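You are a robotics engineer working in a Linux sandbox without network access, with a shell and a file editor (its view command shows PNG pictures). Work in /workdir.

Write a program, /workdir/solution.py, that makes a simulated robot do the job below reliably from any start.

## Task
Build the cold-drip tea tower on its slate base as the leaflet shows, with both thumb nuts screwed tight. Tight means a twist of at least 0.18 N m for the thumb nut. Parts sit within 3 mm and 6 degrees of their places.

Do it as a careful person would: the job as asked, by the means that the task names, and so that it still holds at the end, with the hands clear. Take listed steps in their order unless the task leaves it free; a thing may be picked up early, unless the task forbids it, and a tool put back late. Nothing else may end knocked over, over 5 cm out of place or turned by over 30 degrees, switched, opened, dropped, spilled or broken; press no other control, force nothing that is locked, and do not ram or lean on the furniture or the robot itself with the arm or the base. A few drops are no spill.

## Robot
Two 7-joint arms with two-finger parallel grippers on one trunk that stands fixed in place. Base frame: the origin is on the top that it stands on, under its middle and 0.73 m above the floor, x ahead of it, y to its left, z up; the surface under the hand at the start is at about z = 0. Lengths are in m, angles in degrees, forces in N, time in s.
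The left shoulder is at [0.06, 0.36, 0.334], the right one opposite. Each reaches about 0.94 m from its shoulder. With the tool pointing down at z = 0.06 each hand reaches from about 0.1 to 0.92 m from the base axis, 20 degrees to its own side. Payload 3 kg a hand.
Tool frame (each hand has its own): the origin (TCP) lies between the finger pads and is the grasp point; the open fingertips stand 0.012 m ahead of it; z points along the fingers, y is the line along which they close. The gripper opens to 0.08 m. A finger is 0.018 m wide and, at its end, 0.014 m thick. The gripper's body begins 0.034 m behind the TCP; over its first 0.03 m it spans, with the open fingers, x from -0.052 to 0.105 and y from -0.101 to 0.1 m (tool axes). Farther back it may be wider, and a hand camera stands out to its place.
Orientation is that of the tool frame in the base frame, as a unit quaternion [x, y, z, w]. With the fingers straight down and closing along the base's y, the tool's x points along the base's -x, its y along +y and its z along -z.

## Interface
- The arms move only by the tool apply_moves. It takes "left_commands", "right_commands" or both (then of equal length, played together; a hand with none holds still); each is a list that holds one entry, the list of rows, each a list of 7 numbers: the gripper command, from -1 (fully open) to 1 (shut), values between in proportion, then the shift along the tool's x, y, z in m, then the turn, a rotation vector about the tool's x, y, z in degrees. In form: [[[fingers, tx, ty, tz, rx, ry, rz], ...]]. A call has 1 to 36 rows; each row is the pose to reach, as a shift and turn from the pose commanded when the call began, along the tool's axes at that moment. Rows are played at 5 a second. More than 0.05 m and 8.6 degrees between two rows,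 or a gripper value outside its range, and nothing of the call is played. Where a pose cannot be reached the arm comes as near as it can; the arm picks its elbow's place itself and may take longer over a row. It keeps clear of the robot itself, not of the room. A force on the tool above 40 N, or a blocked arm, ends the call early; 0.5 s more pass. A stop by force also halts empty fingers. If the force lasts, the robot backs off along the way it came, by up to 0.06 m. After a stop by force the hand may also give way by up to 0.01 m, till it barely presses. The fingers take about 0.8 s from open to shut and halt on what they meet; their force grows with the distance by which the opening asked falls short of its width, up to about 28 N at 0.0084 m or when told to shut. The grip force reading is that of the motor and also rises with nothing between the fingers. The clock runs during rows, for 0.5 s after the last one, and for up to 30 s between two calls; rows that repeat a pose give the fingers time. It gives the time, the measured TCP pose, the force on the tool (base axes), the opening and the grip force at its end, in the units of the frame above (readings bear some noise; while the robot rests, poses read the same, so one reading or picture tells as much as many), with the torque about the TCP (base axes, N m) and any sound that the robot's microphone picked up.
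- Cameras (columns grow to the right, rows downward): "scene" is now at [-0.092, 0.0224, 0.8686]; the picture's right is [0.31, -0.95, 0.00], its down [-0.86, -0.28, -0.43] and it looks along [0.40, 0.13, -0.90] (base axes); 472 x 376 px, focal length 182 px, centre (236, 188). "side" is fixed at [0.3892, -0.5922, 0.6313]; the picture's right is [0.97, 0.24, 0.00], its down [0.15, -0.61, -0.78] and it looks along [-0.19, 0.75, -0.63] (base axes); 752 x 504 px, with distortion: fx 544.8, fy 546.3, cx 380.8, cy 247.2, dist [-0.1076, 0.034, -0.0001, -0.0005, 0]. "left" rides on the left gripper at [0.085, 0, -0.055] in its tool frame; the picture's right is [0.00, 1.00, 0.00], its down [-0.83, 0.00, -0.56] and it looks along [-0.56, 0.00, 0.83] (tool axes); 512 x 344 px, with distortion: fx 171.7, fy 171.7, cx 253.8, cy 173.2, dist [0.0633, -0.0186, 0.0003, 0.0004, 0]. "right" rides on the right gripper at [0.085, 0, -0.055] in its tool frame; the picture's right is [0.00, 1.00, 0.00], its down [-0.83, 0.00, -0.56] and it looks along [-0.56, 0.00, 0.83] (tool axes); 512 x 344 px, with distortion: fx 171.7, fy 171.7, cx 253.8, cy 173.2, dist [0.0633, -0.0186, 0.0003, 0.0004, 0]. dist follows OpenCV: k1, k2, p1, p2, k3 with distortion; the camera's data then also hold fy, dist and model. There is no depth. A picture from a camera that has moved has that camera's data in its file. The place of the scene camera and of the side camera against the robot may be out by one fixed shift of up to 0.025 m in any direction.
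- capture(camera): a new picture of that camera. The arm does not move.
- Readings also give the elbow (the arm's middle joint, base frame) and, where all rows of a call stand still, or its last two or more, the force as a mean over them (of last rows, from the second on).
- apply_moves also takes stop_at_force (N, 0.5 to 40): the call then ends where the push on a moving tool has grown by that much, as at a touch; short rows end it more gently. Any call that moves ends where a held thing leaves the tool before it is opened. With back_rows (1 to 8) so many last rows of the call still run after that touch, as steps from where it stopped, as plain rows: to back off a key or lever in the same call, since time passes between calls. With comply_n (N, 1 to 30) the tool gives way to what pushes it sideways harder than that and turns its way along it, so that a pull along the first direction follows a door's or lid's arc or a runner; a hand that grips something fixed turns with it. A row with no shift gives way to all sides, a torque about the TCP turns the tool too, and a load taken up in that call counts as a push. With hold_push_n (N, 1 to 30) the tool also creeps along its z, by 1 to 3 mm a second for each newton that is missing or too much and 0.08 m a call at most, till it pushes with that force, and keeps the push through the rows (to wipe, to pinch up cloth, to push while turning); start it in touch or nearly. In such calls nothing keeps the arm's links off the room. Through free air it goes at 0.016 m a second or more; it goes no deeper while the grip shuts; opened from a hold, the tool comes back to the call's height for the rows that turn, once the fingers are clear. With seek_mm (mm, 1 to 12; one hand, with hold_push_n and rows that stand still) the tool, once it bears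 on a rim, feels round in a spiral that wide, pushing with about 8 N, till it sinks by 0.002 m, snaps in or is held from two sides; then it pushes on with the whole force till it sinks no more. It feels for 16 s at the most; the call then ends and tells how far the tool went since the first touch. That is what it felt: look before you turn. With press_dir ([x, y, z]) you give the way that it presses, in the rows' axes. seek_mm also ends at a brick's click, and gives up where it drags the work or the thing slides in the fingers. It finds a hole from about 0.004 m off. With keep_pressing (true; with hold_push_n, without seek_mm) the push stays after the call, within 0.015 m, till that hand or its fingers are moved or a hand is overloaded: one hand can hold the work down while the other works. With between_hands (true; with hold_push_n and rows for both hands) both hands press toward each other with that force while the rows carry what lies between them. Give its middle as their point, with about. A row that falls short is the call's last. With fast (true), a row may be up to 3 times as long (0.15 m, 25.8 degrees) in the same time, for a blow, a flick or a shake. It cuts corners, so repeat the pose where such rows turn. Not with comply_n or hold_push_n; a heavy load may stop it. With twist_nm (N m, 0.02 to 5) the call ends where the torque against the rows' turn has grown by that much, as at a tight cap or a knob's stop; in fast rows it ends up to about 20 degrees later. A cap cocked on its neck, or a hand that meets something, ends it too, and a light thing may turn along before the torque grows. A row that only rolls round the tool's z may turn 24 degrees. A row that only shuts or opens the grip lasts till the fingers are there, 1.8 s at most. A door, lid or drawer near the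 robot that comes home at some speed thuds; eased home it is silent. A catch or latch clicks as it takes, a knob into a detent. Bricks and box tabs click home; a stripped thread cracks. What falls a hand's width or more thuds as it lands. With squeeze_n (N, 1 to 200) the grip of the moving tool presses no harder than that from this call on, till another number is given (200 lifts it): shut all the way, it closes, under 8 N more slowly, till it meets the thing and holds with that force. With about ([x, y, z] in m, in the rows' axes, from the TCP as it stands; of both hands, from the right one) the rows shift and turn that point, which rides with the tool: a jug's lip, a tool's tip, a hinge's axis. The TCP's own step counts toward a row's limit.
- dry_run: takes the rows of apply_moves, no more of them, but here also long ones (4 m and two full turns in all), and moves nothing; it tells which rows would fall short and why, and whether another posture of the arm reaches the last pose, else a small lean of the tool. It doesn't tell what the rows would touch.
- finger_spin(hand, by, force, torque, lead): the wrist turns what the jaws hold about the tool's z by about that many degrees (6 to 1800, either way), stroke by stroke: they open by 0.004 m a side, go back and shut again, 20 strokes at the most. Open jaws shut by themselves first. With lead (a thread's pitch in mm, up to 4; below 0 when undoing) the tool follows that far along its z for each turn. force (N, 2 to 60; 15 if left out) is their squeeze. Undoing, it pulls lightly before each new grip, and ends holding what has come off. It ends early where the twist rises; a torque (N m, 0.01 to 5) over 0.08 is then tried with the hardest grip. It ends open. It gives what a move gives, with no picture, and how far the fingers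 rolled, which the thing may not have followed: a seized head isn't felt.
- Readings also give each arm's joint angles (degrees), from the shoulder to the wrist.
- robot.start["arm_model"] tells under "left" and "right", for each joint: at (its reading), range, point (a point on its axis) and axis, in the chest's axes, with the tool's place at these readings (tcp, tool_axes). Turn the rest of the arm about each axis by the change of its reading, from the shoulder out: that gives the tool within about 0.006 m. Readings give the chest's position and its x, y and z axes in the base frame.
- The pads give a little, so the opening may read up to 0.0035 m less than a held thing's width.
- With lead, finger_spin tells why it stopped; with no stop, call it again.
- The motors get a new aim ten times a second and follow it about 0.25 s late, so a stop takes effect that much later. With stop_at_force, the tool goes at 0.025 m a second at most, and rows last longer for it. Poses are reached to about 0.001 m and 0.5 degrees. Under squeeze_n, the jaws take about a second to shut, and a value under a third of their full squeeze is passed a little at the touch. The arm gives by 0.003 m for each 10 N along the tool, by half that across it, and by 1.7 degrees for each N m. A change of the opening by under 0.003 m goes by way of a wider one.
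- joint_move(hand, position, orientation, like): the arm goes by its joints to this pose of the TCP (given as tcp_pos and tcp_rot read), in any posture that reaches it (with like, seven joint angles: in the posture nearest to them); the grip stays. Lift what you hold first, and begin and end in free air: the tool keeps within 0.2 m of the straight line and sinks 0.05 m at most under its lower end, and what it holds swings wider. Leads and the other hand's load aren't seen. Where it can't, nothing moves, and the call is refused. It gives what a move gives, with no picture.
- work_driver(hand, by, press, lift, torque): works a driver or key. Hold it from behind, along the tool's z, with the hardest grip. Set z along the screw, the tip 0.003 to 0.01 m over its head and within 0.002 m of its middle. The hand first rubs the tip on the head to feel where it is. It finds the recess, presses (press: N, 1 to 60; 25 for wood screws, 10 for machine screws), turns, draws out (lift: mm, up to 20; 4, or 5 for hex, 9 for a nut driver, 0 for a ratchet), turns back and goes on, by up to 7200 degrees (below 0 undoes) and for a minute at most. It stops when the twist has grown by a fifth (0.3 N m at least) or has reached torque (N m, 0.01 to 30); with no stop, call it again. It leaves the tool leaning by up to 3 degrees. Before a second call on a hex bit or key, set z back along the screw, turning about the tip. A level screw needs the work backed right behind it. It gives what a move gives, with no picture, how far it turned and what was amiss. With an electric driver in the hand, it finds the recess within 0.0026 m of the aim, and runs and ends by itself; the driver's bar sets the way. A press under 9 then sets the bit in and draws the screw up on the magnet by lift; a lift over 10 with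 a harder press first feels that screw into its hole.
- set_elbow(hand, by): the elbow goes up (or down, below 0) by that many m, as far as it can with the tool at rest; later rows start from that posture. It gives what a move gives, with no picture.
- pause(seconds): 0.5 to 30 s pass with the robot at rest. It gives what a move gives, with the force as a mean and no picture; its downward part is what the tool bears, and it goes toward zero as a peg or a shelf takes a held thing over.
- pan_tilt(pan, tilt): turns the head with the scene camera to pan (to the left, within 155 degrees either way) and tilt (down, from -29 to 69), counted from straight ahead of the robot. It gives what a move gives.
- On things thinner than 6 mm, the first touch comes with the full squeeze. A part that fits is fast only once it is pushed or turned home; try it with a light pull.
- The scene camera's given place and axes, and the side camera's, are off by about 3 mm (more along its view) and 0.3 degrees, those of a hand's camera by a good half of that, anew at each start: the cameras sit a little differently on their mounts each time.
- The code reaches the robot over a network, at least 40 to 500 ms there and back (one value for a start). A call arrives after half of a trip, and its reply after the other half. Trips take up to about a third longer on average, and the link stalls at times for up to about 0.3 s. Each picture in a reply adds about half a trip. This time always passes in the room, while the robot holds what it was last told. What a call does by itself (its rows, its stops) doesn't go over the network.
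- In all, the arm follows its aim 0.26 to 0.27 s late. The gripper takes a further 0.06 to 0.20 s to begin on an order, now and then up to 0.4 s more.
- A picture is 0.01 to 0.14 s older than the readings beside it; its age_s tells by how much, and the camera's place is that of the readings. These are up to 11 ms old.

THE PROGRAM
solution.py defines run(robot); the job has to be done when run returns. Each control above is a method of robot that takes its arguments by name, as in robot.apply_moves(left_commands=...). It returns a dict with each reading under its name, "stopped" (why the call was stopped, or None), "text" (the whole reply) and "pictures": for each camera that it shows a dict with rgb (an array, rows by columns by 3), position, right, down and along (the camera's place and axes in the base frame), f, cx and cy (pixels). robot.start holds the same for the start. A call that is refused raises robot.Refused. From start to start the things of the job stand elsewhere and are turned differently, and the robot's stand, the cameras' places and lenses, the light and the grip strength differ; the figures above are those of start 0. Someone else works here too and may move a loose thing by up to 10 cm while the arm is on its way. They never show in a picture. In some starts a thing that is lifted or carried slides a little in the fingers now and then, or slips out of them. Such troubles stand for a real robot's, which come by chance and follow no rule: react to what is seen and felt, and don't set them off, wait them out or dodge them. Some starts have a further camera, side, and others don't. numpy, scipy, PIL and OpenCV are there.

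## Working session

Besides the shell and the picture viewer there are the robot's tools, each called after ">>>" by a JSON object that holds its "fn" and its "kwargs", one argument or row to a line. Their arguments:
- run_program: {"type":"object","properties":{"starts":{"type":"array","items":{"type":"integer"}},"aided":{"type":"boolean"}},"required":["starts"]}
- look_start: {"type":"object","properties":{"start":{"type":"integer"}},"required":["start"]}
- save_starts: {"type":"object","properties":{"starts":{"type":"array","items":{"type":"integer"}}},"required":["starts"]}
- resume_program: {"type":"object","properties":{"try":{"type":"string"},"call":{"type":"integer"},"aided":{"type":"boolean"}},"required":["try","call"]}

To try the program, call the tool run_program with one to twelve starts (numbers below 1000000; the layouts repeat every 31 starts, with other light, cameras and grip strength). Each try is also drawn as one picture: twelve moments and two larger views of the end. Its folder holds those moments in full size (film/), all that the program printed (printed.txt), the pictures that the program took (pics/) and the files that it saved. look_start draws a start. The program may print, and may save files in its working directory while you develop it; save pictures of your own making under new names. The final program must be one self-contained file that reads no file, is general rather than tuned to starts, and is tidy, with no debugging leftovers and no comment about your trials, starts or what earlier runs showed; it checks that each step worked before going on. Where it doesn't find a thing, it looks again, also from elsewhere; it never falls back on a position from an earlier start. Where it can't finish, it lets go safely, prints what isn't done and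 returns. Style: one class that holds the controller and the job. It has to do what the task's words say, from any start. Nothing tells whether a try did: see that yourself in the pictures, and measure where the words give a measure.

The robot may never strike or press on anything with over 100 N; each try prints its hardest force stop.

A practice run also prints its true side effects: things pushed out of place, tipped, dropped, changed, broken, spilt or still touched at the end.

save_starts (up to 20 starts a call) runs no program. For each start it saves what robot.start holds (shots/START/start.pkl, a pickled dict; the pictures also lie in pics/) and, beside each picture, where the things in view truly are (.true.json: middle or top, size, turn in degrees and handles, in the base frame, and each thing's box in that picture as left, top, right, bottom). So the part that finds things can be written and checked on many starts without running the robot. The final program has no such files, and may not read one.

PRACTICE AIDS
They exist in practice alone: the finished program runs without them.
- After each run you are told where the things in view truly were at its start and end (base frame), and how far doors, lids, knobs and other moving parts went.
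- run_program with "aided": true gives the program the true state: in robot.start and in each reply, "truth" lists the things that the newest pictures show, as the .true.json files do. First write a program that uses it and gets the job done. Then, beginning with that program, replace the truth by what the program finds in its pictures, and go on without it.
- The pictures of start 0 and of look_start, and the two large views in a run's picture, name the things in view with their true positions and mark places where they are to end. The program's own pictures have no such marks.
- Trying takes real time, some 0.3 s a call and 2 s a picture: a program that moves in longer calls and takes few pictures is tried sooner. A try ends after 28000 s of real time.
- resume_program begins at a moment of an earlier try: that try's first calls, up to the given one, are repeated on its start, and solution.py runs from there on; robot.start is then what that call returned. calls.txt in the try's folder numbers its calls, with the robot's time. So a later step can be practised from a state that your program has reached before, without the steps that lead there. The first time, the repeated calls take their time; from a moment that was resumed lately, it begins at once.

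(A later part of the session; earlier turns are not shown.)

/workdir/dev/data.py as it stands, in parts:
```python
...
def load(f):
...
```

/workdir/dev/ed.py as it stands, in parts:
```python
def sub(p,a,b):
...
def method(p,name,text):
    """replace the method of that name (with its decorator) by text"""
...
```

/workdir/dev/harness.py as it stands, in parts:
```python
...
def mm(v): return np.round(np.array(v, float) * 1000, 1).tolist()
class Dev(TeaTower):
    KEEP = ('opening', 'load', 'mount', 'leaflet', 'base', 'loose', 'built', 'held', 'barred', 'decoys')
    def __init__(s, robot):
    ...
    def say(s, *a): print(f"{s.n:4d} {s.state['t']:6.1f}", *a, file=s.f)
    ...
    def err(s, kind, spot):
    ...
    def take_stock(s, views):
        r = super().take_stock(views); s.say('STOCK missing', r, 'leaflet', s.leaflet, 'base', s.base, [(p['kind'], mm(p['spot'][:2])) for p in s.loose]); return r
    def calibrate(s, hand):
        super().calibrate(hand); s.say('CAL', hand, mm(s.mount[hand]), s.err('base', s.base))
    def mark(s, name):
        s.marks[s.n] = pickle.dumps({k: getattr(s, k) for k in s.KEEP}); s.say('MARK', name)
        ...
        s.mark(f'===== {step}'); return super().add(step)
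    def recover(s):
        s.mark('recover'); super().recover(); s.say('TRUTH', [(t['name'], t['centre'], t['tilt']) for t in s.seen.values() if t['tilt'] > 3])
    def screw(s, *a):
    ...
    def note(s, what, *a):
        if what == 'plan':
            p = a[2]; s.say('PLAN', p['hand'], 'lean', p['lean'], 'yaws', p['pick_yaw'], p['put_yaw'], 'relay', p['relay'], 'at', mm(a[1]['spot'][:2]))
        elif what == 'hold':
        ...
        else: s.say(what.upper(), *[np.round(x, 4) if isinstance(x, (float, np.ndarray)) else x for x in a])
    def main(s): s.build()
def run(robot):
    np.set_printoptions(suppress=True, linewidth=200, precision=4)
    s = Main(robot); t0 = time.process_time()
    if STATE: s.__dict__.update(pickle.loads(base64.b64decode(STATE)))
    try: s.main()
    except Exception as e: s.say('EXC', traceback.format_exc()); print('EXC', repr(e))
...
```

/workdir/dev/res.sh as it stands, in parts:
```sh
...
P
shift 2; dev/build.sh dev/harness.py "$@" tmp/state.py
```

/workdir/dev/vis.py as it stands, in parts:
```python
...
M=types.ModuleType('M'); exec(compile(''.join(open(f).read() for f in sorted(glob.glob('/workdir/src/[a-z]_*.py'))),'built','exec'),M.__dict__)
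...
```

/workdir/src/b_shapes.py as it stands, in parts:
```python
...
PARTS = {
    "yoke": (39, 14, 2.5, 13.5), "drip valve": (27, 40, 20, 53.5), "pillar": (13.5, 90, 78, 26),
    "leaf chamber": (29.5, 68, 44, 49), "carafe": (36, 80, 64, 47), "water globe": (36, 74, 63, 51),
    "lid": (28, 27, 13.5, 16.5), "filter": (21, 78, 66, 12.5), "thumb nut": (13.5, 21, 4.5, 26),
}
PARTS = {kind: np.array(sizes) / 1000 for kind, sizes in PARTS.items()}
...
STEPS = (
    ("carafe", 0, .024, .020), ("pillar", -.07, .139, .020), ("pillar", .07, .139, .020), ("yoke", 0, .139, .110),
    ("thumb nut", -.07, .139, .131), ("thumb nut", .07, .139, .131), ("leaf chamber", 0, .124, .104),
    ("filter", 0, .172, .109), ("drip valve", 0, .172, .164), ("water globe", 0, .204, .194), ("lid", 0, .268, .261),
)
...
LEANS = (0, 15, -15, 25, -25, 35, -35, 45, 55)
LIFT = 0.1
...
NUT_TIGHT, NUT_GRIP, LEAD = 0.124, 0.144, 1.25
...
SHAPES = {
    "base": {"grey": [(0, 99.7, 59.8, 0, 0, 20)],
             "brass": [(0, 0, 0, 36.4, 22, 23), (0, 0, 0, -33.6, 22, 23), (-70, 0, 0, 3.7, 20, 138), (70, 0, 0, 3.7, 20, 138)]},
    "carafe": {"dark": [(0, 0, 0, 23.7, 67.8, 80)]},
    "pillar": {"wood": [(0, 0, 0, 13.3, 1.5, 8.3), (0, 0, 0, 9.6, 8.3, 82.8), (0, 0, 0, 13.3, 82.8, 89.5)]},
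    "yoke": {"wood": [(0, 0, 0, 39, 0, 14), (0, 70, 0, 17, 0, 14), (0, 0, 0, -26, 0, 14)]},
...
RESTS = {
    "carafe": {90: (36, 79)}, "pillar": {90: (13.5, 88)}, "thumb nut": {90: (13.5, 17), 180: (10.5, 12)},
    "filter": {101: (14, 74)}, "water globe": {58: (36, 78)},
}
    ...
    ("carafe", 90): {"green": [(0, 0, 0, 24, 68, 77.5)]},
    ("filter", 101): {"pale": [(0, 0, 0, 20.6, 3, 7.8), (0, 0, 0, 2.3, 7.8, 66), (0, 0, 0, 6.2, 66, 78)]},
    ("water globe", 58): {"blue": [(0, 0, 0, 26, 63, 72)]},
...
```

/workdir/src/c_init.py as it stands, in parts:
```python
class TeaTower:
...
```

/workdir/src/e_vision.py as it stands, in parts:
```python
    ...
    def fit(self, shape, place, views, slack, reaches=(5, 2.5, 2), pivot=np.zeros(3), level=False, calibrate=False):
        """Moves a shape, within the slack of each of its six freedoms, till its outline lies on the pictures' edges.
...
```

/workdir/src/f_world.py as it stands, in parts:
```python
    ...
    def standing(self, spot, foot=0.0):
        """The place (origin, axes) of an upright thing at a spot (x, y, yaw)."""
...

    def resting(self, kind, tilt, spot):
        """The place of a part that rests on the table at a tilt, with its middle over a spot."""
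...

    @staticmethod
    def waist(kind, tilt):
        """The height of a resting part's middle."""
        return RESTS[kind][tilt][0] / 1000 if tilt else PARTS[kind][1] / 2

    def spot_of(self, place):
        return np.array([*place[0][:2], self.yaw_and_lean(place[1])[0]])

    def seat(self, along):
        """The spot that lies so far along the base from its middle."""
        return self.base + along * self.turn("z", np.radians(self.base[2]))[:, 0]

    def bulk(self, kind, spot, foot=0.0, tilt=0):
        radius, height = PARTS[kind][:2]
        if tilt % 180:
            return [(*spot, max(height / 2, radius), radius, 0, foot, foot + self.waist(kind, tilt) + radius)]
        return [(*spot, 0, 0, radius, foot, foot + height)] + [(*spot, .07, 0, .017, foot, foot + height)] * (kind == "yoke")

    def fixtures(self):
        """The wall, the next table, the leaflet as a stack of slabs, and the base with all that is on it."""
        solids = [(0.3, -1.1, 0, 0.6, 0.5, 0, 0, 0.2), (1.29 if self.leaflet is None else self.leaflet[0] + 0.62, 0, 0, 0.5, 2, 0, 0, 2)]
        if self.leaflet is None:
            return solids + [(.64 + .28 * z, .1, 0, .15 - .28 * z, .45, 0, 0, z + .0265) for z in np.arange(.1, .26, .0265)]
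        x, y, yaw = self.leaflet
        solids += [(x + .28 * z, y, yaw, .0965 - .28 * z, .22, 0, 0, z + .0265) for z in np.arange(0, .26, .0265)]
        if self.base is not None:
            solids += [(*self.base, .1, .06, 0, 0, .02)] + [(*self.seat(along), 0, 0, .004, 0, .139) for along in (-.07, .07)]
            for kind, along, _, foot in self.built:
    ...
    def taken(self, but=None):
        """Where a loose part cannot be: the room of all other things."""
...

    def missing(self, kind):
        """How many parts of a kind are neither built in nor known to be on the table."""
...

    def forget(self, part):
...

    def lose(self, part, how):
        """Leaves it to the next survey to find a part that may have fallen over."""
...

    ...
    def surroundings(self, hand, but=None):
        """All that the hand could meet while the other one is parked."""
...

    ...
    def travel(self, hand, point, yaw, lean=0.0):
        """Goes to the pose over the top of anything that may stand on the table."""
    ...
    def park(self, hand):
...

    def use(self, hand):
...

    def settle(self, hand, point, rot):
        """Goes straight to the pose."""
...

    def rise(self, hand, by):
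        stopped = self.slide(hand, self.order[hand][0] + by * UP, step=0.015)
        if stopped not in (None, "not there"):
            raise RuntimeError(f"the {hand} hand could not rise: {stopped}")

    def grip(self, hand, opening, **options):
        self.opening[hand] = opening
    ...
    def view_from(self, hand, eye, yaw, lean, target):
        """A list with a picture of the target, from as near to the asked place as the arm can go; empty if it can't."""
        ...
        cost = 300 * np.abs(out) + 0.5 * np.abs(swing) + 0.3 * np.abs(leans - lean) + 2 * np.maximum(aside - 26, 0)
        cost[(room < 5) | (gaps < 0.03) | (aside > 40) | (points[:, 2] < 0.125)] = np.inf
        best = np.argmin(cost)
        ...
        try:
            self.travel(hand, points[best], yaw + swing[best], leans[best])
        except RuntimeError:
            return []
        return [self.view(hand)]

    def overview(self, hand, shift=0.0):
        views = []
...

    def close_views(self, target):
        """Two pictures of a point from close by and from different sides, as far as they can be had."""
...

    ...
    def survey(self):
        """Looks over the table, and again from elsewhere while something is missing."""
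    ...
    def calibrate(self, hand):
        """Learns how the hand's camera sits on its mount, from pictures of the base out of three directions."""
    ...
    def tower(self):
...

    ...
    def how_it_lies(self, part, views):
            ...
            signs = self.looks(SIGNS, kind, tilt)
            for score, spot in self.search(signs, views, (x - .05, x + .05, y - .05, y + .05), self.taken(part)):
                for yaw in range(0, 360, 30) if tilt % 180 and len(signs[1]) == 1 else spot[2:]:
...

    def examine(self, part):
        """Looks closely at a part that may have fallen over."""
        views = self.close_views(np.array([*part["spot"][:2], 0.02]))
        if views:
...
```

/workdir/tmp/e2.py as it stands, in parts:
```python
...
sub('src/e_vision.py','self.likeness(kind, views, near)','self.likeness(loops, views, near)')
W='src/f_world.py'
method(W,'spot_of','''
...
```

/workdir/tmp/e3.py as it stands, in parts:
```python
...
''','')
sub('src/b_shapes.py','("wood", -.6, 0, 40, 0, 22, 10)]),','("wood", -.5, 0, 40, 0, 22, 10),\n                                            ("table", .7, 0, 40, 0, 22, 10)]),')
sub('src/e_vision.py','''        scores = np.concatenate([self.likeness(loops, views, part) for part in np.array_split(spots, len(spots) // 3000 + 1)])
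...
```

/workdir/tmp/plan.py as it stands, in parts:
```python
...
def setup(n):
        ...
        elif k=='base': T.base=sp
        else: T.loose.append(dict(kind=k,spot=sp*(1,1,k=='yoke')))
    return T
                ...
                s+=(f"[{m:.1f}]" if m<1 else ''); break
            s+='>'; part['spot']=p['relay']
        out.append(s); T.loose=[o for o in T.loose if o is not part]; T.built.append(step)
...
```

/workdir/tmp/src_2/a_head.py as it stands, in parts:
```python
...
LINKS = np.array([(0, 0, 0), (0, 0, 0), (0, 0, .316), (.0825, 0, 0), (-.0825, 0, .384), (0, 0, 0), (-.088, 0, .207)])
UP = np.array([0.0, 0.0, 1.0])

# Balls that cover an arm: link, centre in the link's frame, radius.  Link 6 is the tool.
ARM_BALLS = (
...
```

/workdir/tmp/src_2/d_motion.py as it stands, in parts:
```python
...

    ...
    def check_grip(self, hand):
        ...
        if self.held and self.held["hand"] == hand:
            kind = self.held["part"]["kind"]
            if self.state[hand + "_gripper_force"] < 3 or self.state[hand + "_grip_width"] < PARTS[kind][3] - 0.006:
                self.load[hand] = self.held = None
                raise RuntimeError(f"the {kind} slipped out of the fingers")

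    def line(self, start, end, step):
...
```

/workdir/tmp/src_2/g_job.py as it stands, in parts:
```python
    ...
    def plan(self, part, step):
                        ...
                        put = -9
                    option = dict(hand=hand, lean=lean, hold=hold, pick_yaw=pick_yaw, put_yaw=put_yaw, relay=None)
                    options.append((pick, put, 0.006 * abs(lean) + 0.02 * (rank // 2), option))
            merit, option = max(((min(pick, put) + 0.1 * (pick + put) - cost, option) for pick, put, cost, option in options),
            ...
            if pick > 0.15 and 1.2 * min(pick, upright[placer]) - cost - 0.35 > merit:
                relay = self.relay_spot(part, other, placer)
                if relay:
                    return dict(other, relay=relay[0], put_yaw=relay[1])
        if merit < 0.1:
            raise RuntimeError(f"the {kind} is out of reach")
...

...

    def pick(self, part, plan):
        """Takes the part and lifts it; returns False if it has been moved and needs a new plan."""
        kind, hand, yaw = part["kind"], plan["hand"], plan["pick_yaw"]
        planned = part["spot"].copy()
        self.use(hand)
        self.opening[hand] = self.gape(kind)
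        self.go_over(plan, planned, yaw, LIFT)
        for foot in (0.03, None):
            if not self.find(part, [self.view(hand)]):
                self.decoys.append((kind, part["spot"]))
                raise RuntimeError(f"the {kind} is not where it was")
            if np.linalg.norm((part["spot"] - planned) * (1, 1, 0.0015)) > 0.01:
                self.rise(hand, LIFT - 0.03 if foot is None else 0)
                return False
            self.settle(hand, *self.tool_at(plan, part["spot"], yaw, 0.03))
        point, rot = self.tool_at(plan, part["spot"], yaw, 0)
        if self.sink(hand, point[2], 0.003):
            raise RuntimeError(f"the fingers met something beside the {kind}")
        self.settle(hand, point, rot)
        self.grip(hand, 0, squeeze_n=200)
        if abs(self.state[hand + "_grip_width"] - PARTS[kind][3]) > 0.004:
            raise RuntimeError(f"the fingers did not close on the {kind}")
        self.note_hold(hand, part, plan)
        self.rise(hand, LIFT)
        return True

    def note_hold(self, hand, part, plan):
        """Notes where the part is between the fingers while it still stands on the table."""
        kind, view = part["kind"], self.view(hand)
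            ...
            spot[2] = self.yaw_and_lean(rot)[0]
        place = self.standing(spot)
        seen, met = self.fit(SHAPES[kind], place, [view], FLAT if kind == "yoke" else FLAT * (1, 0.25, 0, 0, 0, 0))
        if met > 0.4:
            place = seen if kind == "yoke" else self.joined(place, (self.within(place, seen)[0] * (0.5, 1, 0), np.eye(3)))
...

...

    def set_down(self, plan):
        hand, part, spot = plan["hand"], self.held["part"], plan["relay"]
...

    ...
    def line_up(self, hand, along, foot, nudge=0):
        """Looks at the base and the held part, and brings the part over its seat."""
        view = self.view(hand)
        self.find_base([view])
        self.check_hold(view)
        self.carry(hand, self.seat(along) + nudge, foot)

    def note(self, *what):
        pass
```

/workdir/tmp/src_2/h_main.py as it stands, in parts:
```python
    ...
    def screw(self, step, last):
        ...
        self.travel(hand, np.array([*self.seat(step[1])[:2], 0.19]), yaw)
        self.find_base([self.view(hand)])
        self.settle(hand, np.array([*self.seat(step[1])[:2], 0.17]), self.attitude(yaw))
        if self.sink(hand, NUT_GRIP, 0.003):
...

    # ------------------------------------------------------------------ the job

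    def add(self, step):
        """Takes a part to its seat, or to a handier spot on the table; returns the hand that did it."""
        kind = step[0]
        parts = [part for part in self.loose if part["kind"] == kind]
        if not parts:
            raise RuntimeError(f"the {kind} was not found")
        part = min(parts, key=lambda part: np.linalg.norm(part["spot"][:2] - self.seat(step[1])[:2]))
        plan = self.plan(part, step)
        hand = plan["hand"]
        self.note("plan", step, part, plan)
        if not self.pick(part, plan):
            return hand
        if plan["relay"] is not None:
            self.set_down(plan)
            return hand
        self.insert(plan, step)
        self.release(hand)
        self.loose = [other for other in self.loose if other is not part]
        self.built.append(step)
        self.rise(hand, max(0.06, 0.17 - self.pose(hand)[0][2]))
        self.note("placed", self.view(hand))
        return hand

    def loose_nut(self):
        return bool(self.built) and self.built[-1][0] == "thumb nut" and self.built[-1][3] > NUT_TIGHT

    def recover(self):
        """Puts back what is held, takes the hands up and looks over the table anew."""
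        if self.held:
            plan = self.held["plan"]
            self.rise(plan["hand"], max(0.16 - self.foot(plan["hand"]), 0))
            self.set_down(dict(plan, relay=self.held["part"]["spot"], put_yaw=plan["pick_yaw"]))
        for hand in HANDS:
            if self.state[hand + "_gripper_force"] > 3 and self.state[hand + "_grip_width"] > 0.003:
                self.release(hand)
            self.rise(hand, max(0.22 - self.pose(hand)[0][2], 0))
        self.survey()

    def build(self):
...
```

View /workdir/tmp/a.png

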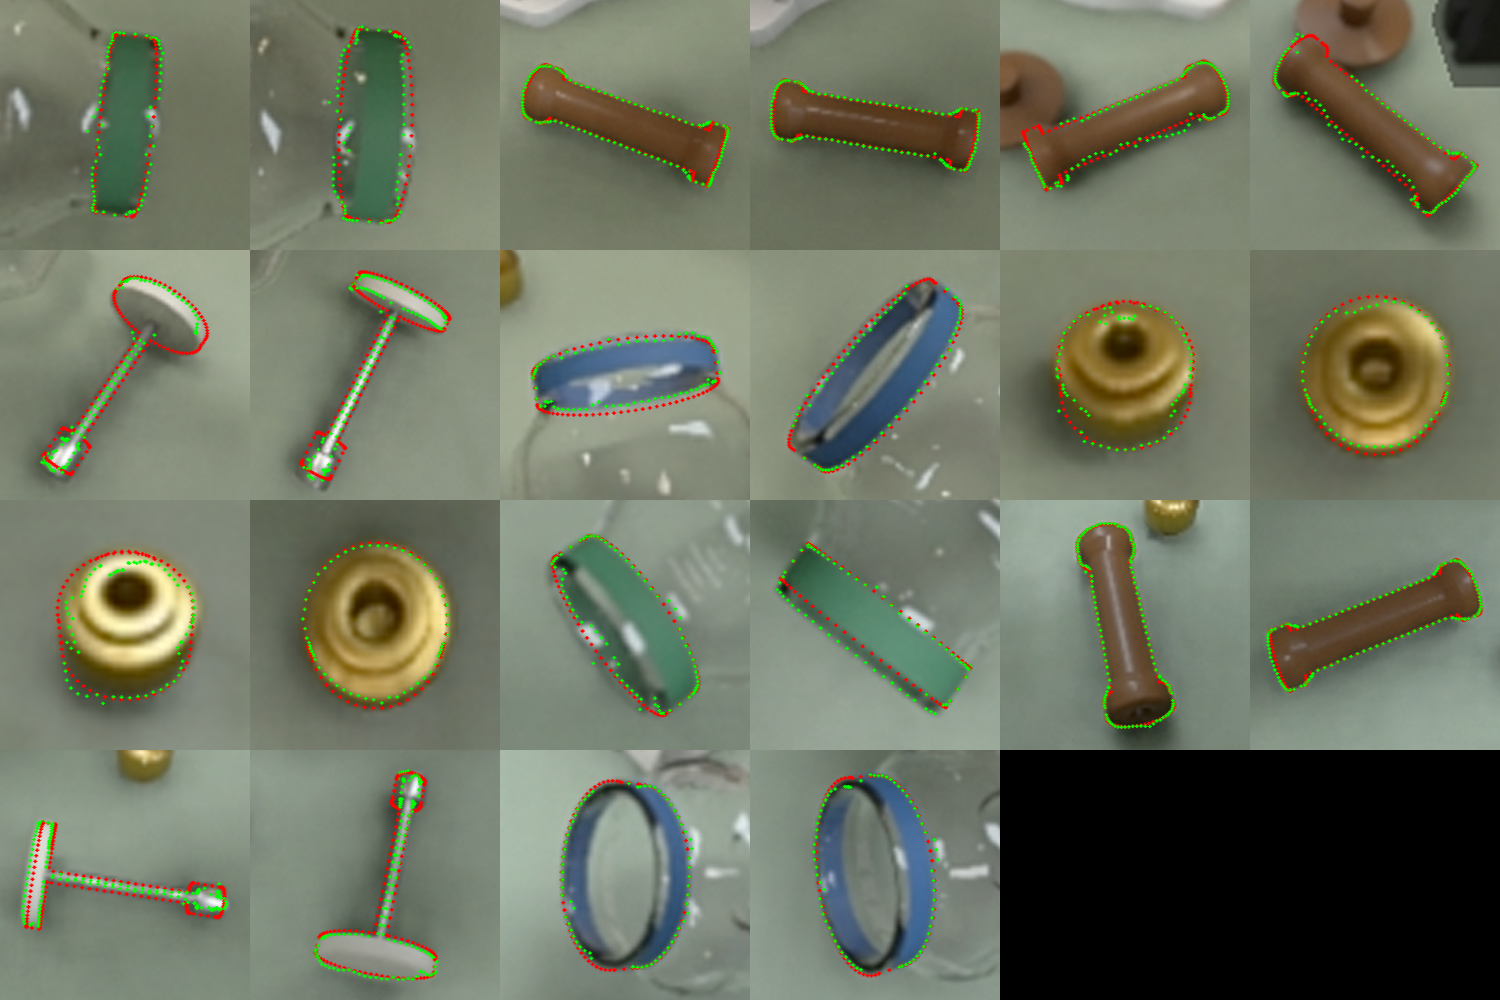

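```bash
cd /workdir; cat > tmp/e4.py <<'P'
import sys; sys.path.insert(0,'dev')
from ed import *
sub('src/b_shapes.py','(0, 0, 0, 20.6, 3, 7.8), (0, 0, 0, 2.3, 7.8, 66), (0, 0, 0, 6.2, 66, 78)','(0, 0, 0, 20.6, 1, 7), (0, 0, 0, 2.3, 7, 67), (0, 0, 0, 6.2, 67, 78)')
W='src/f_world.py'; G='src/g_job.py'; H='src/h_main.py'
sub(W,'(x - .05, x + .05, y - .05, y + .05)','(x - .07, x + .07, y - .07, y + .07)')
sub(W,'(aside > 40) | (points[:, 2] < 0.125)] = np.inf','(aside > 40)] = np.inf')
sub(W,'''        try:
            self.travel(hand, points[best], yaw + swing[best], leans[best])
        except RuntimeError:
            return []
        return [self.view(hand)]
''','''        dip = max(0.125 - points[best, 2], 0)
        try:
            self.travel(hand, points[best] + dip * UP, yaw + swing[best], leans[best])
        except RuntimeError:
            return []
        self.rise(hand, -dip)
        view = self.view(hand)
        self.rise(hand, dip)
        return [view]
''')
method(W,'rise','''
    def rise(self, hand, by):
        stopped = by and self.slide(hand, self.order[hand][0] + by * UP, step=0.015)
        if stopped and stopped != "not there":
            raise RuntimeError(f"the {hand} hand was held up: {stopped}")
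''')
method(W,'close_views','''
    def close_views(self, target, height):
        """Two pictures of a point from different sides and from that height over it, or else from higher up."""
        views = []
        hands = sorted(HANDS, key=lambda hand: abs(np.linalg.norm((target - SHOULDER[hand])[:2]) - 0.5))
        for z, hand, swing in ((height + more, hand, swing) for more in (0, 0.04, 0.1) for hand in hands for swing in (-50, 50)):
            if len(views) < 2:
                yaw = self.bearing(hand, target) + swing
                views += self.view_from(hand, target + self.turn("z", np.radians(yaw)) @ (-0.35 * z, 0, z), yaw, 10, target)
        return views
''')
sub(W,'self.close_views(np.array([*part["spot"][:2], 0.02]))','self.close_views(np.array([*part["spot"][:2], 0.02]), 0.08 + PARTS[part["kind"]][1])')
sub('src/d_motion.py','''            kind = self.held["part"]["kind"]
            if self.state[hand + "_gripper_force"] < 3 or self.state[hand + "_grip_width"] < PARTS[kind][3] - 0.006:
                self.load[hand] = self.held = None
                raise RuntimeError(f"the {kind} slipped out of the fingers")
''','''            part = self.held["part"]
            if self.state[hand + "_gripper_force"] < 3 or self.state[hand + "_grip_width"] < PARTS[part["kind"]][3] - 0.006:
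                self.load[hand] = self.held = None
                self.lose(part, "slipped out of the fingers")
''')
method(G,'holds','''
    @staticmethod
    def fingertip(lean):
        """How far the fingers reach below the grip."""
        return 0.012 * np.cos(np.radians(lean)) + 0.009 * np.sin(np.radians(abs(lean)))

    def holds(self, kind, lean):
        """The ways to hold an upright part: where the grip is (in the axes of the tool's yaw), and the yaws against it."""
        height = PARTS[kind][2] + self.fingertip(lean)
        if kind != "yoke":
            return [(np.array([0, 0, height]), ALL_ROUND)]
        return [(np.array([0, aside, height]), np.array([skew, skew + 180.0]))
                for skew in (0, 20, -20, 40, -40) for aside in (-0.0325, 0.0325)]

    def turnings(self, kind, tilt, goal):
        """The ways to take a fallen part by its top end and tip it to another tilt: (hold, lean) before and after."""
        middle, new_middle = self.waist(kind, tilt) * UP, self.waist(kind, goal) * UP
        along = (RESTS[kind][tilt][1] / 1000 - PARTS[kind][1] / 2) * UP
        for sign, lean in ((sign, lean) for sign in (1, -1) for lean in LEANS if tilt == 180 or abs(sign * tilt - lean) < 105):
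            grip = middle + self.turn("y", np.radians(sign * tilt)) @ along
            grip[2] = max(grip[2], self.fingertip(lean) + 0.002)
            facing, ideal = np.array([90.0 - 90 * sign]), lean + sign * (goal - tilt)
            for later in {np.clip(ideal, -25, 55), np.clip(ideal, -35, 70)}:
                if abs(later - ideal) < 12:
                    after = new_middle + self.turn("y", np.radians(later - lean)) @ (grip - middle)
                    yield ((grip, facing if tilt % 180 else ALL_ROUND), lean), ((after, facing if goal else ALL_ROUND), later)
''')
sub('src/a_head.py','UP = np.array([0.0, 0.0, 1.0])\n','UP = np.array([0.0, 0.0, 1.0])\nALL_ROUND = np.arange(0.0, 360, 10)\n')
sub(G,'''                    option = dict(hand=hand, lean=lean, hold=hold, pick_yaw=pick_yaw, put_yaw=put_yaw, relay=None)
''','''                    option = dict(hand=hand, lean=lean, hold=hold, pick_yaw=pick_yaw, put_yaw=put_yaw, relay=None)
''')
sub(G,'''                relay = self.relay_spot(part, other, placer)
                if relay:
                    return dict(other, relay=relay[0], put_yaw=relay[1])
''','''                ease, relay = self.relay(part, hand=other["hand"], hold=other["hold"], lean=other["lean"], tilt=0, takers=[placer])
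                if ease > 0.15:
                    return dict(other, relay=relay)
''')
method(G,'relay_spot','''
    def plan_righting(self, part):
        """Chooses how to take up a fallen part and where to set it down: upright, or else on its side at a handier spot."""
        kind, tilt = part["kind"], part["tilt"]
        here = {hand: self.surroundings(hand, part) for hand in HANDS}
        merit, plan = 0.15, None
        for goal in (0, min(RESTS[kind])):
            options = [(*self.stance(hand, kind, hold, lean, part["spot"], (0, LIFT), here[hand]), hand, hold, lean, after)
                       for hand in HANDS for (hold, lean), after in self.turnings(kind, tilt, goal)]
            for pick, yaw, hand, hold, lean, after in sorted(options, key=lambda item: 0.001 * abs(item[4]) - item[0])[:5]:
                if pick > merit + 0.05:
                    ease, relay = self.relay(part, hand, *after, goal, HANDS)
                    if min(pick, ease) > merit:
                        merit, plan = min(pick, ease), dict(hand=hand, lean=lean, hold=hold, pick_yaw=yaw, relay=relay)
            if merit > 0.35:
                break
        if plan is None:
            raise RuntimeError(f"the fallen {kind} is out of reach")
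        return plan

    def relay(self, part, hand, hold, lean, tilt, takers):
        """How well, and how, a hold can set the part down on a free spot from which one of the takers can go on."""
        kind = part["kind"]
        here = {each: self.surroundings(each, part) for each in HANDS}
        spots = np.stack(np.meshgrid(np.arange(.1, .6, .02), np.arange(-.4, .58, .02), 0.0), -1).reshape(-1, 3)
        space = self.distance(spots + 0.01 * UP, here[hand]) - (0.087 if kind == "yoke" else PARTS[kind][:1 + bool(tilt)].max())
        scores = np.minimum(space, 0.14 if tilt else 0.08) - (space < 0.015)
        scores -= 0.03 * np.linalg.norm(spots[:, :2] - part["spot"][:2], axis=1)
        for each in {hand, takers[0] if len(takers) == 1 else hand}:
            scores -= np.maximum(np.abs(np.linalg.norm(spots[:, :2] - SHOULDER[each][:2], axis=1) - 0.53) - 0.17, 0)
        if tilt:
            yaws, onward = range(0, 360, 45), [take for take, _ in self.turnings(kind, tilt, 0)]
        else:
            yaws, onward = range(0, 180, 45 if kind == "yoke" else 180), [(each, 0) for each in self.holds(kind, 0)[:2]]
        best = (0, None)
        for _ in range(16):
            x, y, _ = spots[np.argmax(scores)]
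            scores[np.hypot(spots[:, 0] - x, spots[:, 1] - y) < 0.05] = -9
            for spot in (np.array([x, y, yaw]) for yaw in yaws):
                ease, yaw = self.stance(hand, kind, hold, lean, spot, (0, LIFT), here[hand])
                if ease > best[0]:
                    ease = min(ease, max(self.stance(taker, kind, *take, spot, (0, LIFT), here[taker])[0]
                                         for taker in takers for take in onward))
                if ease > best[0]:
                    best = (ease, dict(hand=hand, hold=hold, lean=lean, tilt=tilt, spot=spot, yaw=yaw))
            if best[0] > (0.6 if part["tilt"] else 1) or scores.max() < -0.5:
                break
        return best
''')
method(G,'pick','''
    def pick(self, part, plan):
        """Takes the part and lifts it; returns False if it has been moved and needs a new plan."""
        kind, hand, yaw = part["kind"], plan["hand"], plan["pick_yaw"]
        planned = part["spot"].copy()
        self.use(hand)
        self.opening[hand] = self.gape(kind)
        self.go_over(plan, planned, yaw, LIFT)
        for height in (LIFT,) if part["tilt"] else (LIFT, 0.03):
            if not self.find(part, [self.view(hand)]):
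                self.decoys.append((kind, part["spot"]))
                self.lose(part, "is not where it was")
            if np.linalg.norm((part["spot"] - planned) * (1, 1, 0.001)) > 0.01:
                part["unsure"] = bool(part["tilt"])
                self.rise(hand, LIFT - height)
                return False
            self.settle(hand, *self.tool_at(plan, part["spot"], yaw, 0.03))
        point, rot = self.tool_at(plan, part["spot"], yaw, 0)
        if self.sink(hand, point[2], 0.003) and self.pose(hand)[0][2] > point[2] + 0.002:
            self.lose(part, "was in the fingers' way")
        self.settle(hand, point, rot)
        self.grip(hand, 0, squeeze_n=200)
        if abs(self.state[hand + "_grip_width"] - PARTS[kind][3]) > 0.004:
            self.lose(part, "did not lie right between the fingers")
        self.note_hold(hand, part, plan)
        self.rise(hand, LIFT)
        return True
''')
sub(G,'''        place = self.standing(spot)
        seen, met = self.fit(SHAPES[kind], place, [view], FLAT if kind == "yoke" else FLAT * (1, 0.25, 0, 0, 0, 0))
        if met > 0.4:''','''        place = self.resting(kind, part["tilt"], part["spot"] if part["tilt"] else spot)
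        seen, met = self.fit(SHAPES[kind], place, [view], FLAT if kind == "yoke" else FLAT * (1, 0.25, 0, 0, 0, 0))
        if met > 0.4 and not part["tilt"]:''')
method(G,'set_down','''
    def set_down(self, relay):
        """Sets the held part down on the table."""
        hand, part = relay["hand"], self.held["part"]
        self.go_over(relay, relay["spot"], relay["yaw"], LIFT)
        height = relay["hold"][0][2]
        if not self.sink(hand, height + 0.02, 0.005):
            self.sink(hand, height - 0.005, 0.002)
        if self.pose(hand)[0][2] > height + 0.015:
            raise RuntimeError(f"the {part['kind']} met something on its way down")
        self.release(hand)
        part.update(spot=relay["spot"], tilt=relay["tilt"], unsure=bool(part["tilt"]))
        self.rise(hand, LIFT)
''')
# ---------------- main
s=open(H).read(); i=s.index('    # ------------------------------------------------------------------ the job')
open(H,'w').write(s[:i]+'''    # ------------------------------------------------------------------ the job

    def shows(self, step, views):
        """Whether the pictures show a step's part on its seat."""
        kind, along, _, foot = step
        place = self.standing(self.seat(along), foot)
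        seen, met = self.fit(SHAPES[kind], place, views, np.array([.001, .001, .002 if kind == "thumb nut" else .001, 0, 0, 0]))
        self.note("shows", kind, met, 1000 * (seen[0] - place[0]))
        return met > 0.3 and np.linalg.norm((seen[0] - place[0])[:2]) < 0.003

    def confirm(self, views):
        """Checks that the last part is on its seat, also from other sides; if it isn't, its step is open again."""
        kind, along, _, foot = step = self.built[-1]
        if views and self.shows(step, views):
            return
        for view in self.close_views(np.array([*self.seat(along)[:2], foot + PARTS[kind][1]]), 0.13):
            self.find_base([view])
            if self.shows(step, [view]):
                return
        self.built.pop()
        self.upset.add(kind)
        raise RuntimeError(f"the {kind} is not to be seen on its seat")

    def add(self, step):
        """Takes a part to its seat, or to a handier spot on the table; returns the hand that did it."""
        kind = step[0]
        if self.missing(kind):
            # A part that has slipped and is nowhere on the table may have dropped into its seat.
            self.built.append(step)
            return self.confirm([])
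        part = min((part for part in self.loose if part["kind"] == kind),
                   key=lambda part: np.linalg.norm(part["spot"][:2] - self.seat(step[1])[:2]))
        if part["unsure"]:
            self.examine(part)
        plan = self.plan_righting(part) if part["tilt"] else self.plan(part, step)
        hand = plan["hand"]
        self.note("plan", step, part, plan)
        if not self.pick(part, plan):
            return hand
        if plan["relay"]:
            self.set_down(plan["relay"])
            return hand
        self.insert(plan, step)
        self.release(hand)
        self.forget(part)
        self.built.append(step)
        self.rise(hand, max(0.06, 0.17 - self.pose(hand)[0][2]))
        view = self.view(hand)
        self.note("placed", view)
        # The filter is hidden in the chamber, so the depth at which it was felt to rest is its check.
        if kind != "filter":
            self.confirm([view])
        return hand

    def loose_nut(self):
        return bool(self.built) and self.built[-1][0] == "thumb nut" and self.built[-1][3] > NUT_TIGHT

    def let_go(self):
        """Puts what is held back where it was taken from, and takes the open hands up."""
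        if self.held:
            plan, part = self.held["plan"], self.held["part"]
            self.rise(plan["hand"], max(0.16 - self.foot(plan["hand"]), 0))
            self.set_down(dict(plan, spot=part["spot"], tilt=part["tilt"], yaw=plan["pick_yaw"]))
            part["unsure"] = True
        for hand in HANDS:
            if self.opening[hand] == 0:
                self.release(hand)
            self.rise(hand, max(0.34 - self.pose(hand)[0][2], 0))

    def take_bearings(self):
        """Frees the hands and looks over the table; the first time, it also learns how the cameras sit."""
        self.let_go()
        self.survey()
        for hand in reversed(HANDS):
            if not self.mount[hand].any():
                self.calibrate(hand)

    def build(self):
        """Works through the leaflet's steps, and starts over from a fresh look after each setback."""
        hand, setbacks, shaken = None, [], True
        for _ in range(80):
            try:
                if shaken:
                    self.take_bearings()
                    shaken = False
                if self.loose_nut():
                    self.screw(self.built[-1], hand)
                elif len(self.built) < len(STEPS):
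                    hand = self.add(STEPS[len(self.built)])
                else:
                    return
            except (RuntimeError, self.robot.Refused) as trouble:
                print("Setback:", trouble)
                self.note("setback", trouble)
                setbacks.append(len(self.built))
                shaken = True
                if setbacks.count(len(self.built)) > 6:
                    return

    def withdraw(self):
        """Leaves with empty hands, well clear of the tower."""
        for action in (self.let_go, lambda: self.park("left"), lambda: self.park("right")):
            try:
                action()
            except (RuntimeError, self.robot.Refused) as trouble:
                print("Setback:", trouble)

    def run(self):
        self.build()
        self.withdraw()
        undone = ["tighten the thumb nut"] * self.loose_nut() + [f"fit the {step[0]}" for step in STEPS[len(self.built):]]
        print("Not done: " + ", ".join(undone) if undone else "The tower is built and both thumb nuts are tight.")
''')
sub(H,'''        self.find_base([self.view(hand)])
        self.settle(hand, np.array([*self.seat(step[1])[:2], 0.17])''','''        view = self.view(hand)
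        self.find_base([view])
        if not self.shows(step, [view]):
            self.confirm([])
            return
        self.settle(hand, np.array([*self.seat(step[1])[:2], 0.17])''')
open('src/z_run.py.txt','w').write('''

def run(robot):
    TeaTower(robot).run()
''')
D='dev/harness.py'
sub(D,"'barred', 'decoys')","'barred', 'decoys', 'upset')")
sub(D,'''    def recover(s):
        s.mark('recover'); super().recover();''','''    def take_bearings(s):
        s.mark('recover'); s.seen = {}; super().take_bearings();''')
sub(D,"def main(s): s.build()","def main(s): s.run()")
sub(D,"p['put_yaw'], 'relay', p['relay'], 'at', mm(a[1]['spot'][:2]))","p.get('put_yaw'), 'relay', p['relay'] and [p['relay'][k] for k in ('spot', 'tilt', 'lean', 'yaw')], 'at', mm(a[1]['spot'][:2]), a[1]['tilt'])")
sub(D,"[(p['kind'], mm(p['spot'][:2])) for p in s.loose]","[(p['kind'], mm(p['spot'][:2]), p['tilt']) for p in s.loose]")
sub(D,"    def mark(s, name):","""    def examine(s, part):
        super().examine(part); s.say('EXAMINED', part['kind'], part['tilt'], part['spot'], s.err(part['kind'], part['spot']))
    def mark(s, name):""")
sub('tmp/plan.py',"spot=sp*(1,1,k=='yoke'))","spot=sp*(1,1,k=='yoke'),tilt=0,unsure=False)")
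sub('tmp/plan.py',"part['spot']=p['relay']","part['spot']=p['relay']['spot']")
P
python3 tmp/e4.py; cat > tmp/plan2.py <<'P'
import sys; sys.path[:0]=['dev','tmp']
from vis import *
from plan import setup
rng=np.random.default_rng(int(sys.argv[1]))
for n in map(int,sys.argv[2:]):
  for si,step in enumerate(M.STEPS):
    k=step[0]
    if k not in M.RESTS or si in (2,5): continue
    T=setup(n)
    for st in M.STEPS[:si]:
        ps=[p for p in T.loose if p['kind']==st[0]]
        if ps: T.forget(min(ps,key=lambda p:np.linalg.norm(p['spot'][:2]-T.seat(st[1])[:2])))
        T.built.append(st)
    ps=[p for p in T.loose if p['kind']==k]
    if not ps: continue
    part=ps[rng.integers(len(ps))]; old=part['spot'].copy(); part['tilt']=int(rng.choice(list(M.RESTS[k])))
    for _ in range(50):
        a=rng.uniform(0,360); u=np.array([np.cos(np.radians(a)),np.sin(np.radians(a)),0])
        sp=old*(1,1,0)+u*M.PARTS[k][1]*.6+rng.normal(0,.015,3)*(1,1,0)
        pts=np.array([sp+u*t*M.PARTS[k][1]/2 for t in(-1,0,1)])+.01*M.UP
        if T.distance(pts,T.taken(part)).min()>M.PARTS[k][0]*.8: break
    part['spot']=np.array([sp[0],sp[1],a]); s=f"{n} {k} {part['tilt']} {part['spot']}: "; t0=time.time()
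    for _ in range(4):
        if not part['tilt']: break
        try: p=T.plan_righting(part)
        except RuntimeError as e: s+='FAIL'; break
        r=p['relay']; m=T.stance(p['hand'],k,p['hold'],p['lean'],part['spot'],(0,.1),T.surroundings(p['hand'],part))[0]
        m2=T.stance(p['hand'],k,r['hold'],r['lean'],r['spot'],(0,.1),T.surroundings(p['hand'],part))[0]
        s+=f"{p['hand'][0]} {p['lean']}({m:.1f})>{r['lean']}({m2:.1f}) {r['tilt']} {r['spot']}; "; part.update(spot=r['spot'],tilt=r['tilt'])
    print(s,f'{time.time()-t0:.0f}s',flush=True)
P
export OMP_NUM_THREADS=1; (timeout 500 python3 tmp/plan2.py 1 0 1 2 3 4 5 6 7 > tmp/p1.txt 2>&1 &  timeout 500 python3 tmp/plan2.py 2 8 9 10 11 12 13 14 15 > tmp/p2.txt 2>&1; wait); cat tmp/p1.txt tmp/p2.txt
```

```text
0 carafe 90 [  0.36   0.43 184.26]: FAIL 0s
0 pillar 90 [  0.52   0.19 279.61]: FAIL 0s
0 thumb nut 180 [  0.15   0.2  165.36]: FAIL 2s
0 filter 101 [ 0.13  0.1  68.88]: r 0(0.4)>0(1.1) 101 [ 0.54 -0.38  0.  ]; r -25(0.9)>70(1.1) 0 [ 0.54 -0.38  0.  ];  1s
0 water globe 58 [  0.49   0.09 315.55]: r 25(0.6)>25(1.1) 58 [  0.54  -0.38 180.  ]; r 0(1.1)>58(1.1) 0 [ 0.54 -0.38  0.  ];  2s
1 carafe 90 [ 0.13  0.13 77.48]: FAIL 0s
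1 pillar 90 [  0.2   -0.26 212.22]: FAIL 0s
1 thumb nut 180 [  0.12  -0.18 318.79]: l -25(0.9)>55(0.5) 90 [  0.44   0.56 180.  ]; l -25(0.5)>55(0.7) 0 [0.44 0.56 0.  ];  5s
1 filter 101 [ 0.12  0.25 59.22]: FAIL 0s
1 water globe 58 [ 0.37 -0.12 64.29]: l 0(1.0)>58(1.1) 0 [ 0.36 -0.12  0.  ];  0s
2 carafe 90 [  0.19   0.37 261.11]: FAIL 0s
2 pillar 90 [  0.33   0.33 291.7 ]: r -25(0.5)>65(1.0) 0 [0.16 0.1  0.  ];  0s
2 thumb nut 180 [ 0.28  0.11 87.56]: r -25(0.9)>55(0.5) 90 [  0.5  -0.4 270. ]; r -25(0.9)>55(0.7) 0 [ 0.5 -0.4  0. ];  6s
2 filter 101 [  0.2   -0.18 151.53]: l -25(0.9)>70(1.0) 0 [ 0.2  -0.16  0.  ];  0s
2 water globe 58 [  0.27  -0.11 302.29]: l 0(1.0)>58(1.1) 0 [ 0.24 -0.12  0.  ];  0s
3 carafe 90 [  0.2    0.5  132.37]: l 55(0.5)>-35(1.1) 0 [0.58 0.5  0.  ];  0s
3 pillar 90 [  0.1    0.06 113.09]: r 35(0.6)>35(1.0) 90 [  0.58  -0.4  225.  ]; r -15(1.0)>70(1.1) 0 [ 0.58 -0.4   0.  ];  1s
3 thumb nut 180 [  0.27  -0.2  284.81]: r -25(0.9)>55(0.5) 90 [  0.58  -0.4  315.  ]; r -25(0.9)>55(0.7) 0 [ 0.58 -0.4   0.  ];  6s
3 filter 101 [  0.27  -0.11 248.27]: l 0(1.1)>0(1.0) 101 [ 0.4   0.48 90.  ]; l -25(0.9)>70(1.1) 0 [0.4  0.48 0.  ];  2s
3 water globe 58 [ 0.44 -0.08 76.62]: l 15(0.7)>70(1.1) 0 [ 0.38 -0.08  0.  ];  0s
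4 carafe 90 [  0.27   0.25 106.2 ]: r 0(0.2)>0(1.1) 90 [0.3  0.18 0.  ]; r -15(1.0)>70(1.1) 0 [0.3  0.18 0.  ];  1s
4 pillar 90 [  0.1    0.22 144.59]: FAIL 0s
4 thumb nut 180 [ 0.53 -0.26 83.48]: r -25(0.9)>55(0.5) 90 [  0.28   0.14 180.  ]; r 55(0.6)>-25(1.0) 0 [0.28 0.14 0.  ];  7s
4 filter 101 [  0.4   -0.13 142.4 ]: FAIL 0s
4 water globe 58 [  0.41  -0.11 272.99]: r 0(1.0)>58(1.1) 0 [ 0.42 -0.16  0.  ];  0s
5 carafe 90 [  0.14   0.62 137.34]: l 45(1.0)>-35(1.1) 0 [0.36 0.56 0.  ];  0s
5 pillar 90 [  0.31   0.39 349.78]: l 15(0.4)>15(1.1) 90 [  0.52   0.56 135.  ]; l -15(1.0)>70(1.1) 0 [0.52 0.56 0.  ];  1s
5 thumb nut 90 [  0.48  -0.05 325.8 ]: FAIL 0s
5 filter 101 [  0.32  -0.16 305.66]: l -25(0.9)>70(1.1) 0 [ 0.3  -0.18  0.  ];  0s
5 water globe 58 [  0.18   0.13 130.57]: r 15(1.0)>-35(1.0) 0 [0.14 0.12 0.  ];  0s
6 carafe 90 [  0.13   0.15 133.87]: r 0(1.0)>0(1.0) 90 [0.14 0.14 0.  ]; r -15(1.0)>70(1.0) 0 [0.14 0.14 0.  ];  1s
6 pillar 90 [  0.41   0.13 139.6 ]: l -15(0.4)>70(1.1) 0 [0.5 0.3 0. ];  0s
6 thumb nut 90 [  0.11  -0.03 216.66]: FAIL 0s
6 filter 101 [ 0.41 -0.2  27.08]: r 15(1.0)>15(1.1) 101 [  0.34   0.28 315.  ]; l -25(0.9)>70(1.1) 0 [0.4  0.24 0.  ];  1s
6 water globe 58 [  0.36  -0.34 190.52]: l 0(1.1)>58(1.0) 0 [ 0.34 -0.28  0.  ];  0s
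7 carafe 90 [  0.13  -0.11 242.89]: l 15(0.8)>15(1.1) 90 [0.44 0.42 0.  ]; l -15(1.0)>70(1.1) 0 [0.44 0.42 0.  ];  1s
7 pillar 90 [ 0.36 -0.33 55.57]: l 0(1.0)>0(1.1) 90 [ 0.5   0.42 90.  ]; l -15(1.0)>70(1.1) 0 [0.5  0.42 0.  ];  1s
7 thumb nut 90 [ 0.24 -0.22 48.29]: FAIL 0s
7 filter 101 [  0.15  -0.18 193.31]: FAIL 0s
7 water globe 58 [  0.45  -0.06 286.76]: r 0(0.6)>58(1.1) 0 [ 0.42 -0.24  0.  ];  0s
8 carafe 90 [ 0.32  0.21 94.18]: FAIL 0s
8 pillar 90 [  0.5    0.05 305.73]: FAIL 0s
8 thumb nut 180 [  0.45   0.04 310.36]: l -25(0.8)>55(0.5) 90 [ 0.5   0.52 90.  ]; l -25(0.9)>55(0.7) 0 [0.5  0.52 0.  ];  8s
8 filter 101 [  0.22   0.19 298.57]: l 15(0.3)>15(1.0) 101 [ 0.4   0.48 90.  ]; l -25(0.9)>70(1.1) 0 [0.4  0.48 0.  ];  1s
8 water globe 58 [  0.46  -0.23 188.22]: l 0(1.1)>58(1.1) 0 [ 0.44 -0.22  0.  ];  0s
9 carafe 90 [  0.23   0.24 252.7 ]: FAIL 0s
9 pillar 90 [  0.13  -0.15 138.63]: l 0(1.0)>0(1.0) 90 [ 0.4   0.48 45.  ]; l -15(1.0)>70(1.1) 0 [0.4  0.48 0.  ];  1s
9 thumb nut 90 [ 0.25 -0.13 70.62]: FAIL 0s
9 filter 101 [  0.43  -0.11 175.86]: r 15(0.4)>15(1.0) 101 [0.36 0.3  0.  ]; l -25(0.9)>70(1.1) 0 [0.42 0.3  0.  ];  1s
9 water globe 58 [  0.44  -0.02 270.14]: r 0(1.0)>58(1.1) 0 [ 0.42 -0.06  0.  ];  0s
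10 carafe 90 [  0.24   0.36 347.31]: r -25(1.0)>65(1.1) 0 [ 0.42 -0.38  0.  ];  0s
10 pillar 90 [  0.31  -0.06 353.48]: l -15(0.5)>70(1.0) 0 [ 0.34 -0.1   0.  ];  0s
10 thumb nut 180 [  0.3    0.27 131.77]: r -25(0.9)>55(0.5) 90 [  0.38   0.2  315.  ]; r 0(1.0)>0(1.1) 90 [  0.38   0.26 270.  ]; r -25(0.9)>55(0.7) 0 [0.38 0.26 0.  ];  10s
10 filter 101 [ 0.21 -0.21 75.56]: r -25(0.4)>70(0.8) 0 [ 0.38 -0.08  0.  ];  0s
10 water globe 58 [  0.35  -0.17 102.76]: l 0(1.1)>58(1.1) 0 [ 0.36 -0.18  0.  ];  0s
11 carafe 90 [ 0.21 -0.13 75.26]: l -25(0.3)>65(1.0) 0 [ 0.16 -0.08  0.  ];  0s
11 pillar 90 [ 0.35  0.31 66.53]: l 45(1.0)>-35(1.1) 0 [0.42 0.42 0.  ];  0s
11 thumb nut 180 [  0.35  -0.25 285.75]: l -25(0.9)>55(0.5) 90 [  0.48   0.34 270.  ]; r -25(0.9)>55(0.7) 0 [0.42 0.24 0.  ];  8s
11 filter 101 [ 0.34 -0.3  31.  ]: r -25(0.9)>70(1.0) 0 [ 0.44 -0.28  0.  ];  0s
11 water globe 58 [  0.45  -0.03 160.78]: l -15(1.0)>-15(1.0) 58 [  0.42   0.3  270.  ]; r 0(1.1)>58(1.1) 0 [0.38 0.26 0.  ];  1s
12 carafe 90 [  0.13   0.1  285.28]: FAIL 0s
12 pillar 90 [  0.32  -0.21 294.58]: l -15(0.8)>70(1.0) 0 [ 0.18 -0.12  0.  ];  0s
12 thumb nut 180 [  0.5   -0.17 230.68]: FAIL 0s
12 filter 101 [  0.5   -0.35 320.9 ]: r -25(0.9)>70(1.1) 0 [ 0.5  -0.34  0.  ];  0s
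12 water globe 58 [  0.36  -0.17 204.78]: l 15(1.1)>-35(1.1) 0 [ 0.24 -0.2   0.  ];  0s
13 carafe 90 [  0.35   0.41 106.35]: l 45(1.0)>-35(1.1) 0 [0.38 0.54 0.  ];  0s
13 pillar 90 [  0.03   0.18 186.46]: FAIL 0s
13 thumb nut 180 [  0.22   0.47 317.58]: l 55(0.6)>-25(0.8) 90 [  0.38   0.54 270.  ]; l 55(0.6)>-25(1.0) 0 [0.38 0.54 0.  ];  4s
13 filter 101 [  0.47   0.17 298.56]: FAIL 0s
13 water globe 58 [  0.47  -0.18 262.02]: r 0(1.1)>58(1.1) 0 [ 0.46 -0.18  0.  ];  0s
14 carafe 90 [ 0.19  0.53 85.47]: l 45(1.0)>-35(1.1) 0 [0.36 0.56 0.  ];  0s
14 pillar 90 [  0.16  -0.04 102.05]: FAIL 0s
14 thumb nut 180 [  0.36  -0.27 127.82]: FAIL 4s
14 filter 101 [  0.29  -0.22 287.64]: l -25(0.9)>70(1.0) 0 [ 0.3  -0.22  0.  ];  0s
14 water globe 58 [  0.38  -0.01 124.3 ]: r -15(1.0)>-15(1.1) 58 [ 0.54 -0.38  0.  ]; r 0(1.0)>58(1.1) 0 [ 0.54 -0.38  0.  ];  1s
15 carafe 90 [ 0.41  0.39 55.3 ]: l 0(0.3)>0(1.0) 90 [  0.18  -0.04 270.  ]; l -25(1.0)>65(1.0) 0 [ 0.18 -0.04  0.  ];  1s
15 pillar 90 [  0.45   0.15 335.76]: FAIL 0s
15 thumb nut 180 [  0.26   0.39 222.37]: l 55(0.6)>-25(0.8) 90 [  0.36   0.56 315.  ]; l 0(1.0)>0(1.0) 90 [ 0.36  0.56 45.  ]; l -25(0.9)>55(0.7) 0 [0.36 0.56 0.  ];  7s
15 filter 101 [ 0.22  0.33 64.49]: l 55(0.5)>-35(1.1) 0 [0.4  0.52 0.  ];  0s
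15 water globe 58 [ 0.28 -0.13 99.78]: l 0(1.1)>58(1.1) 0 [ 0.28 -0.14  0.  ];  0s
```

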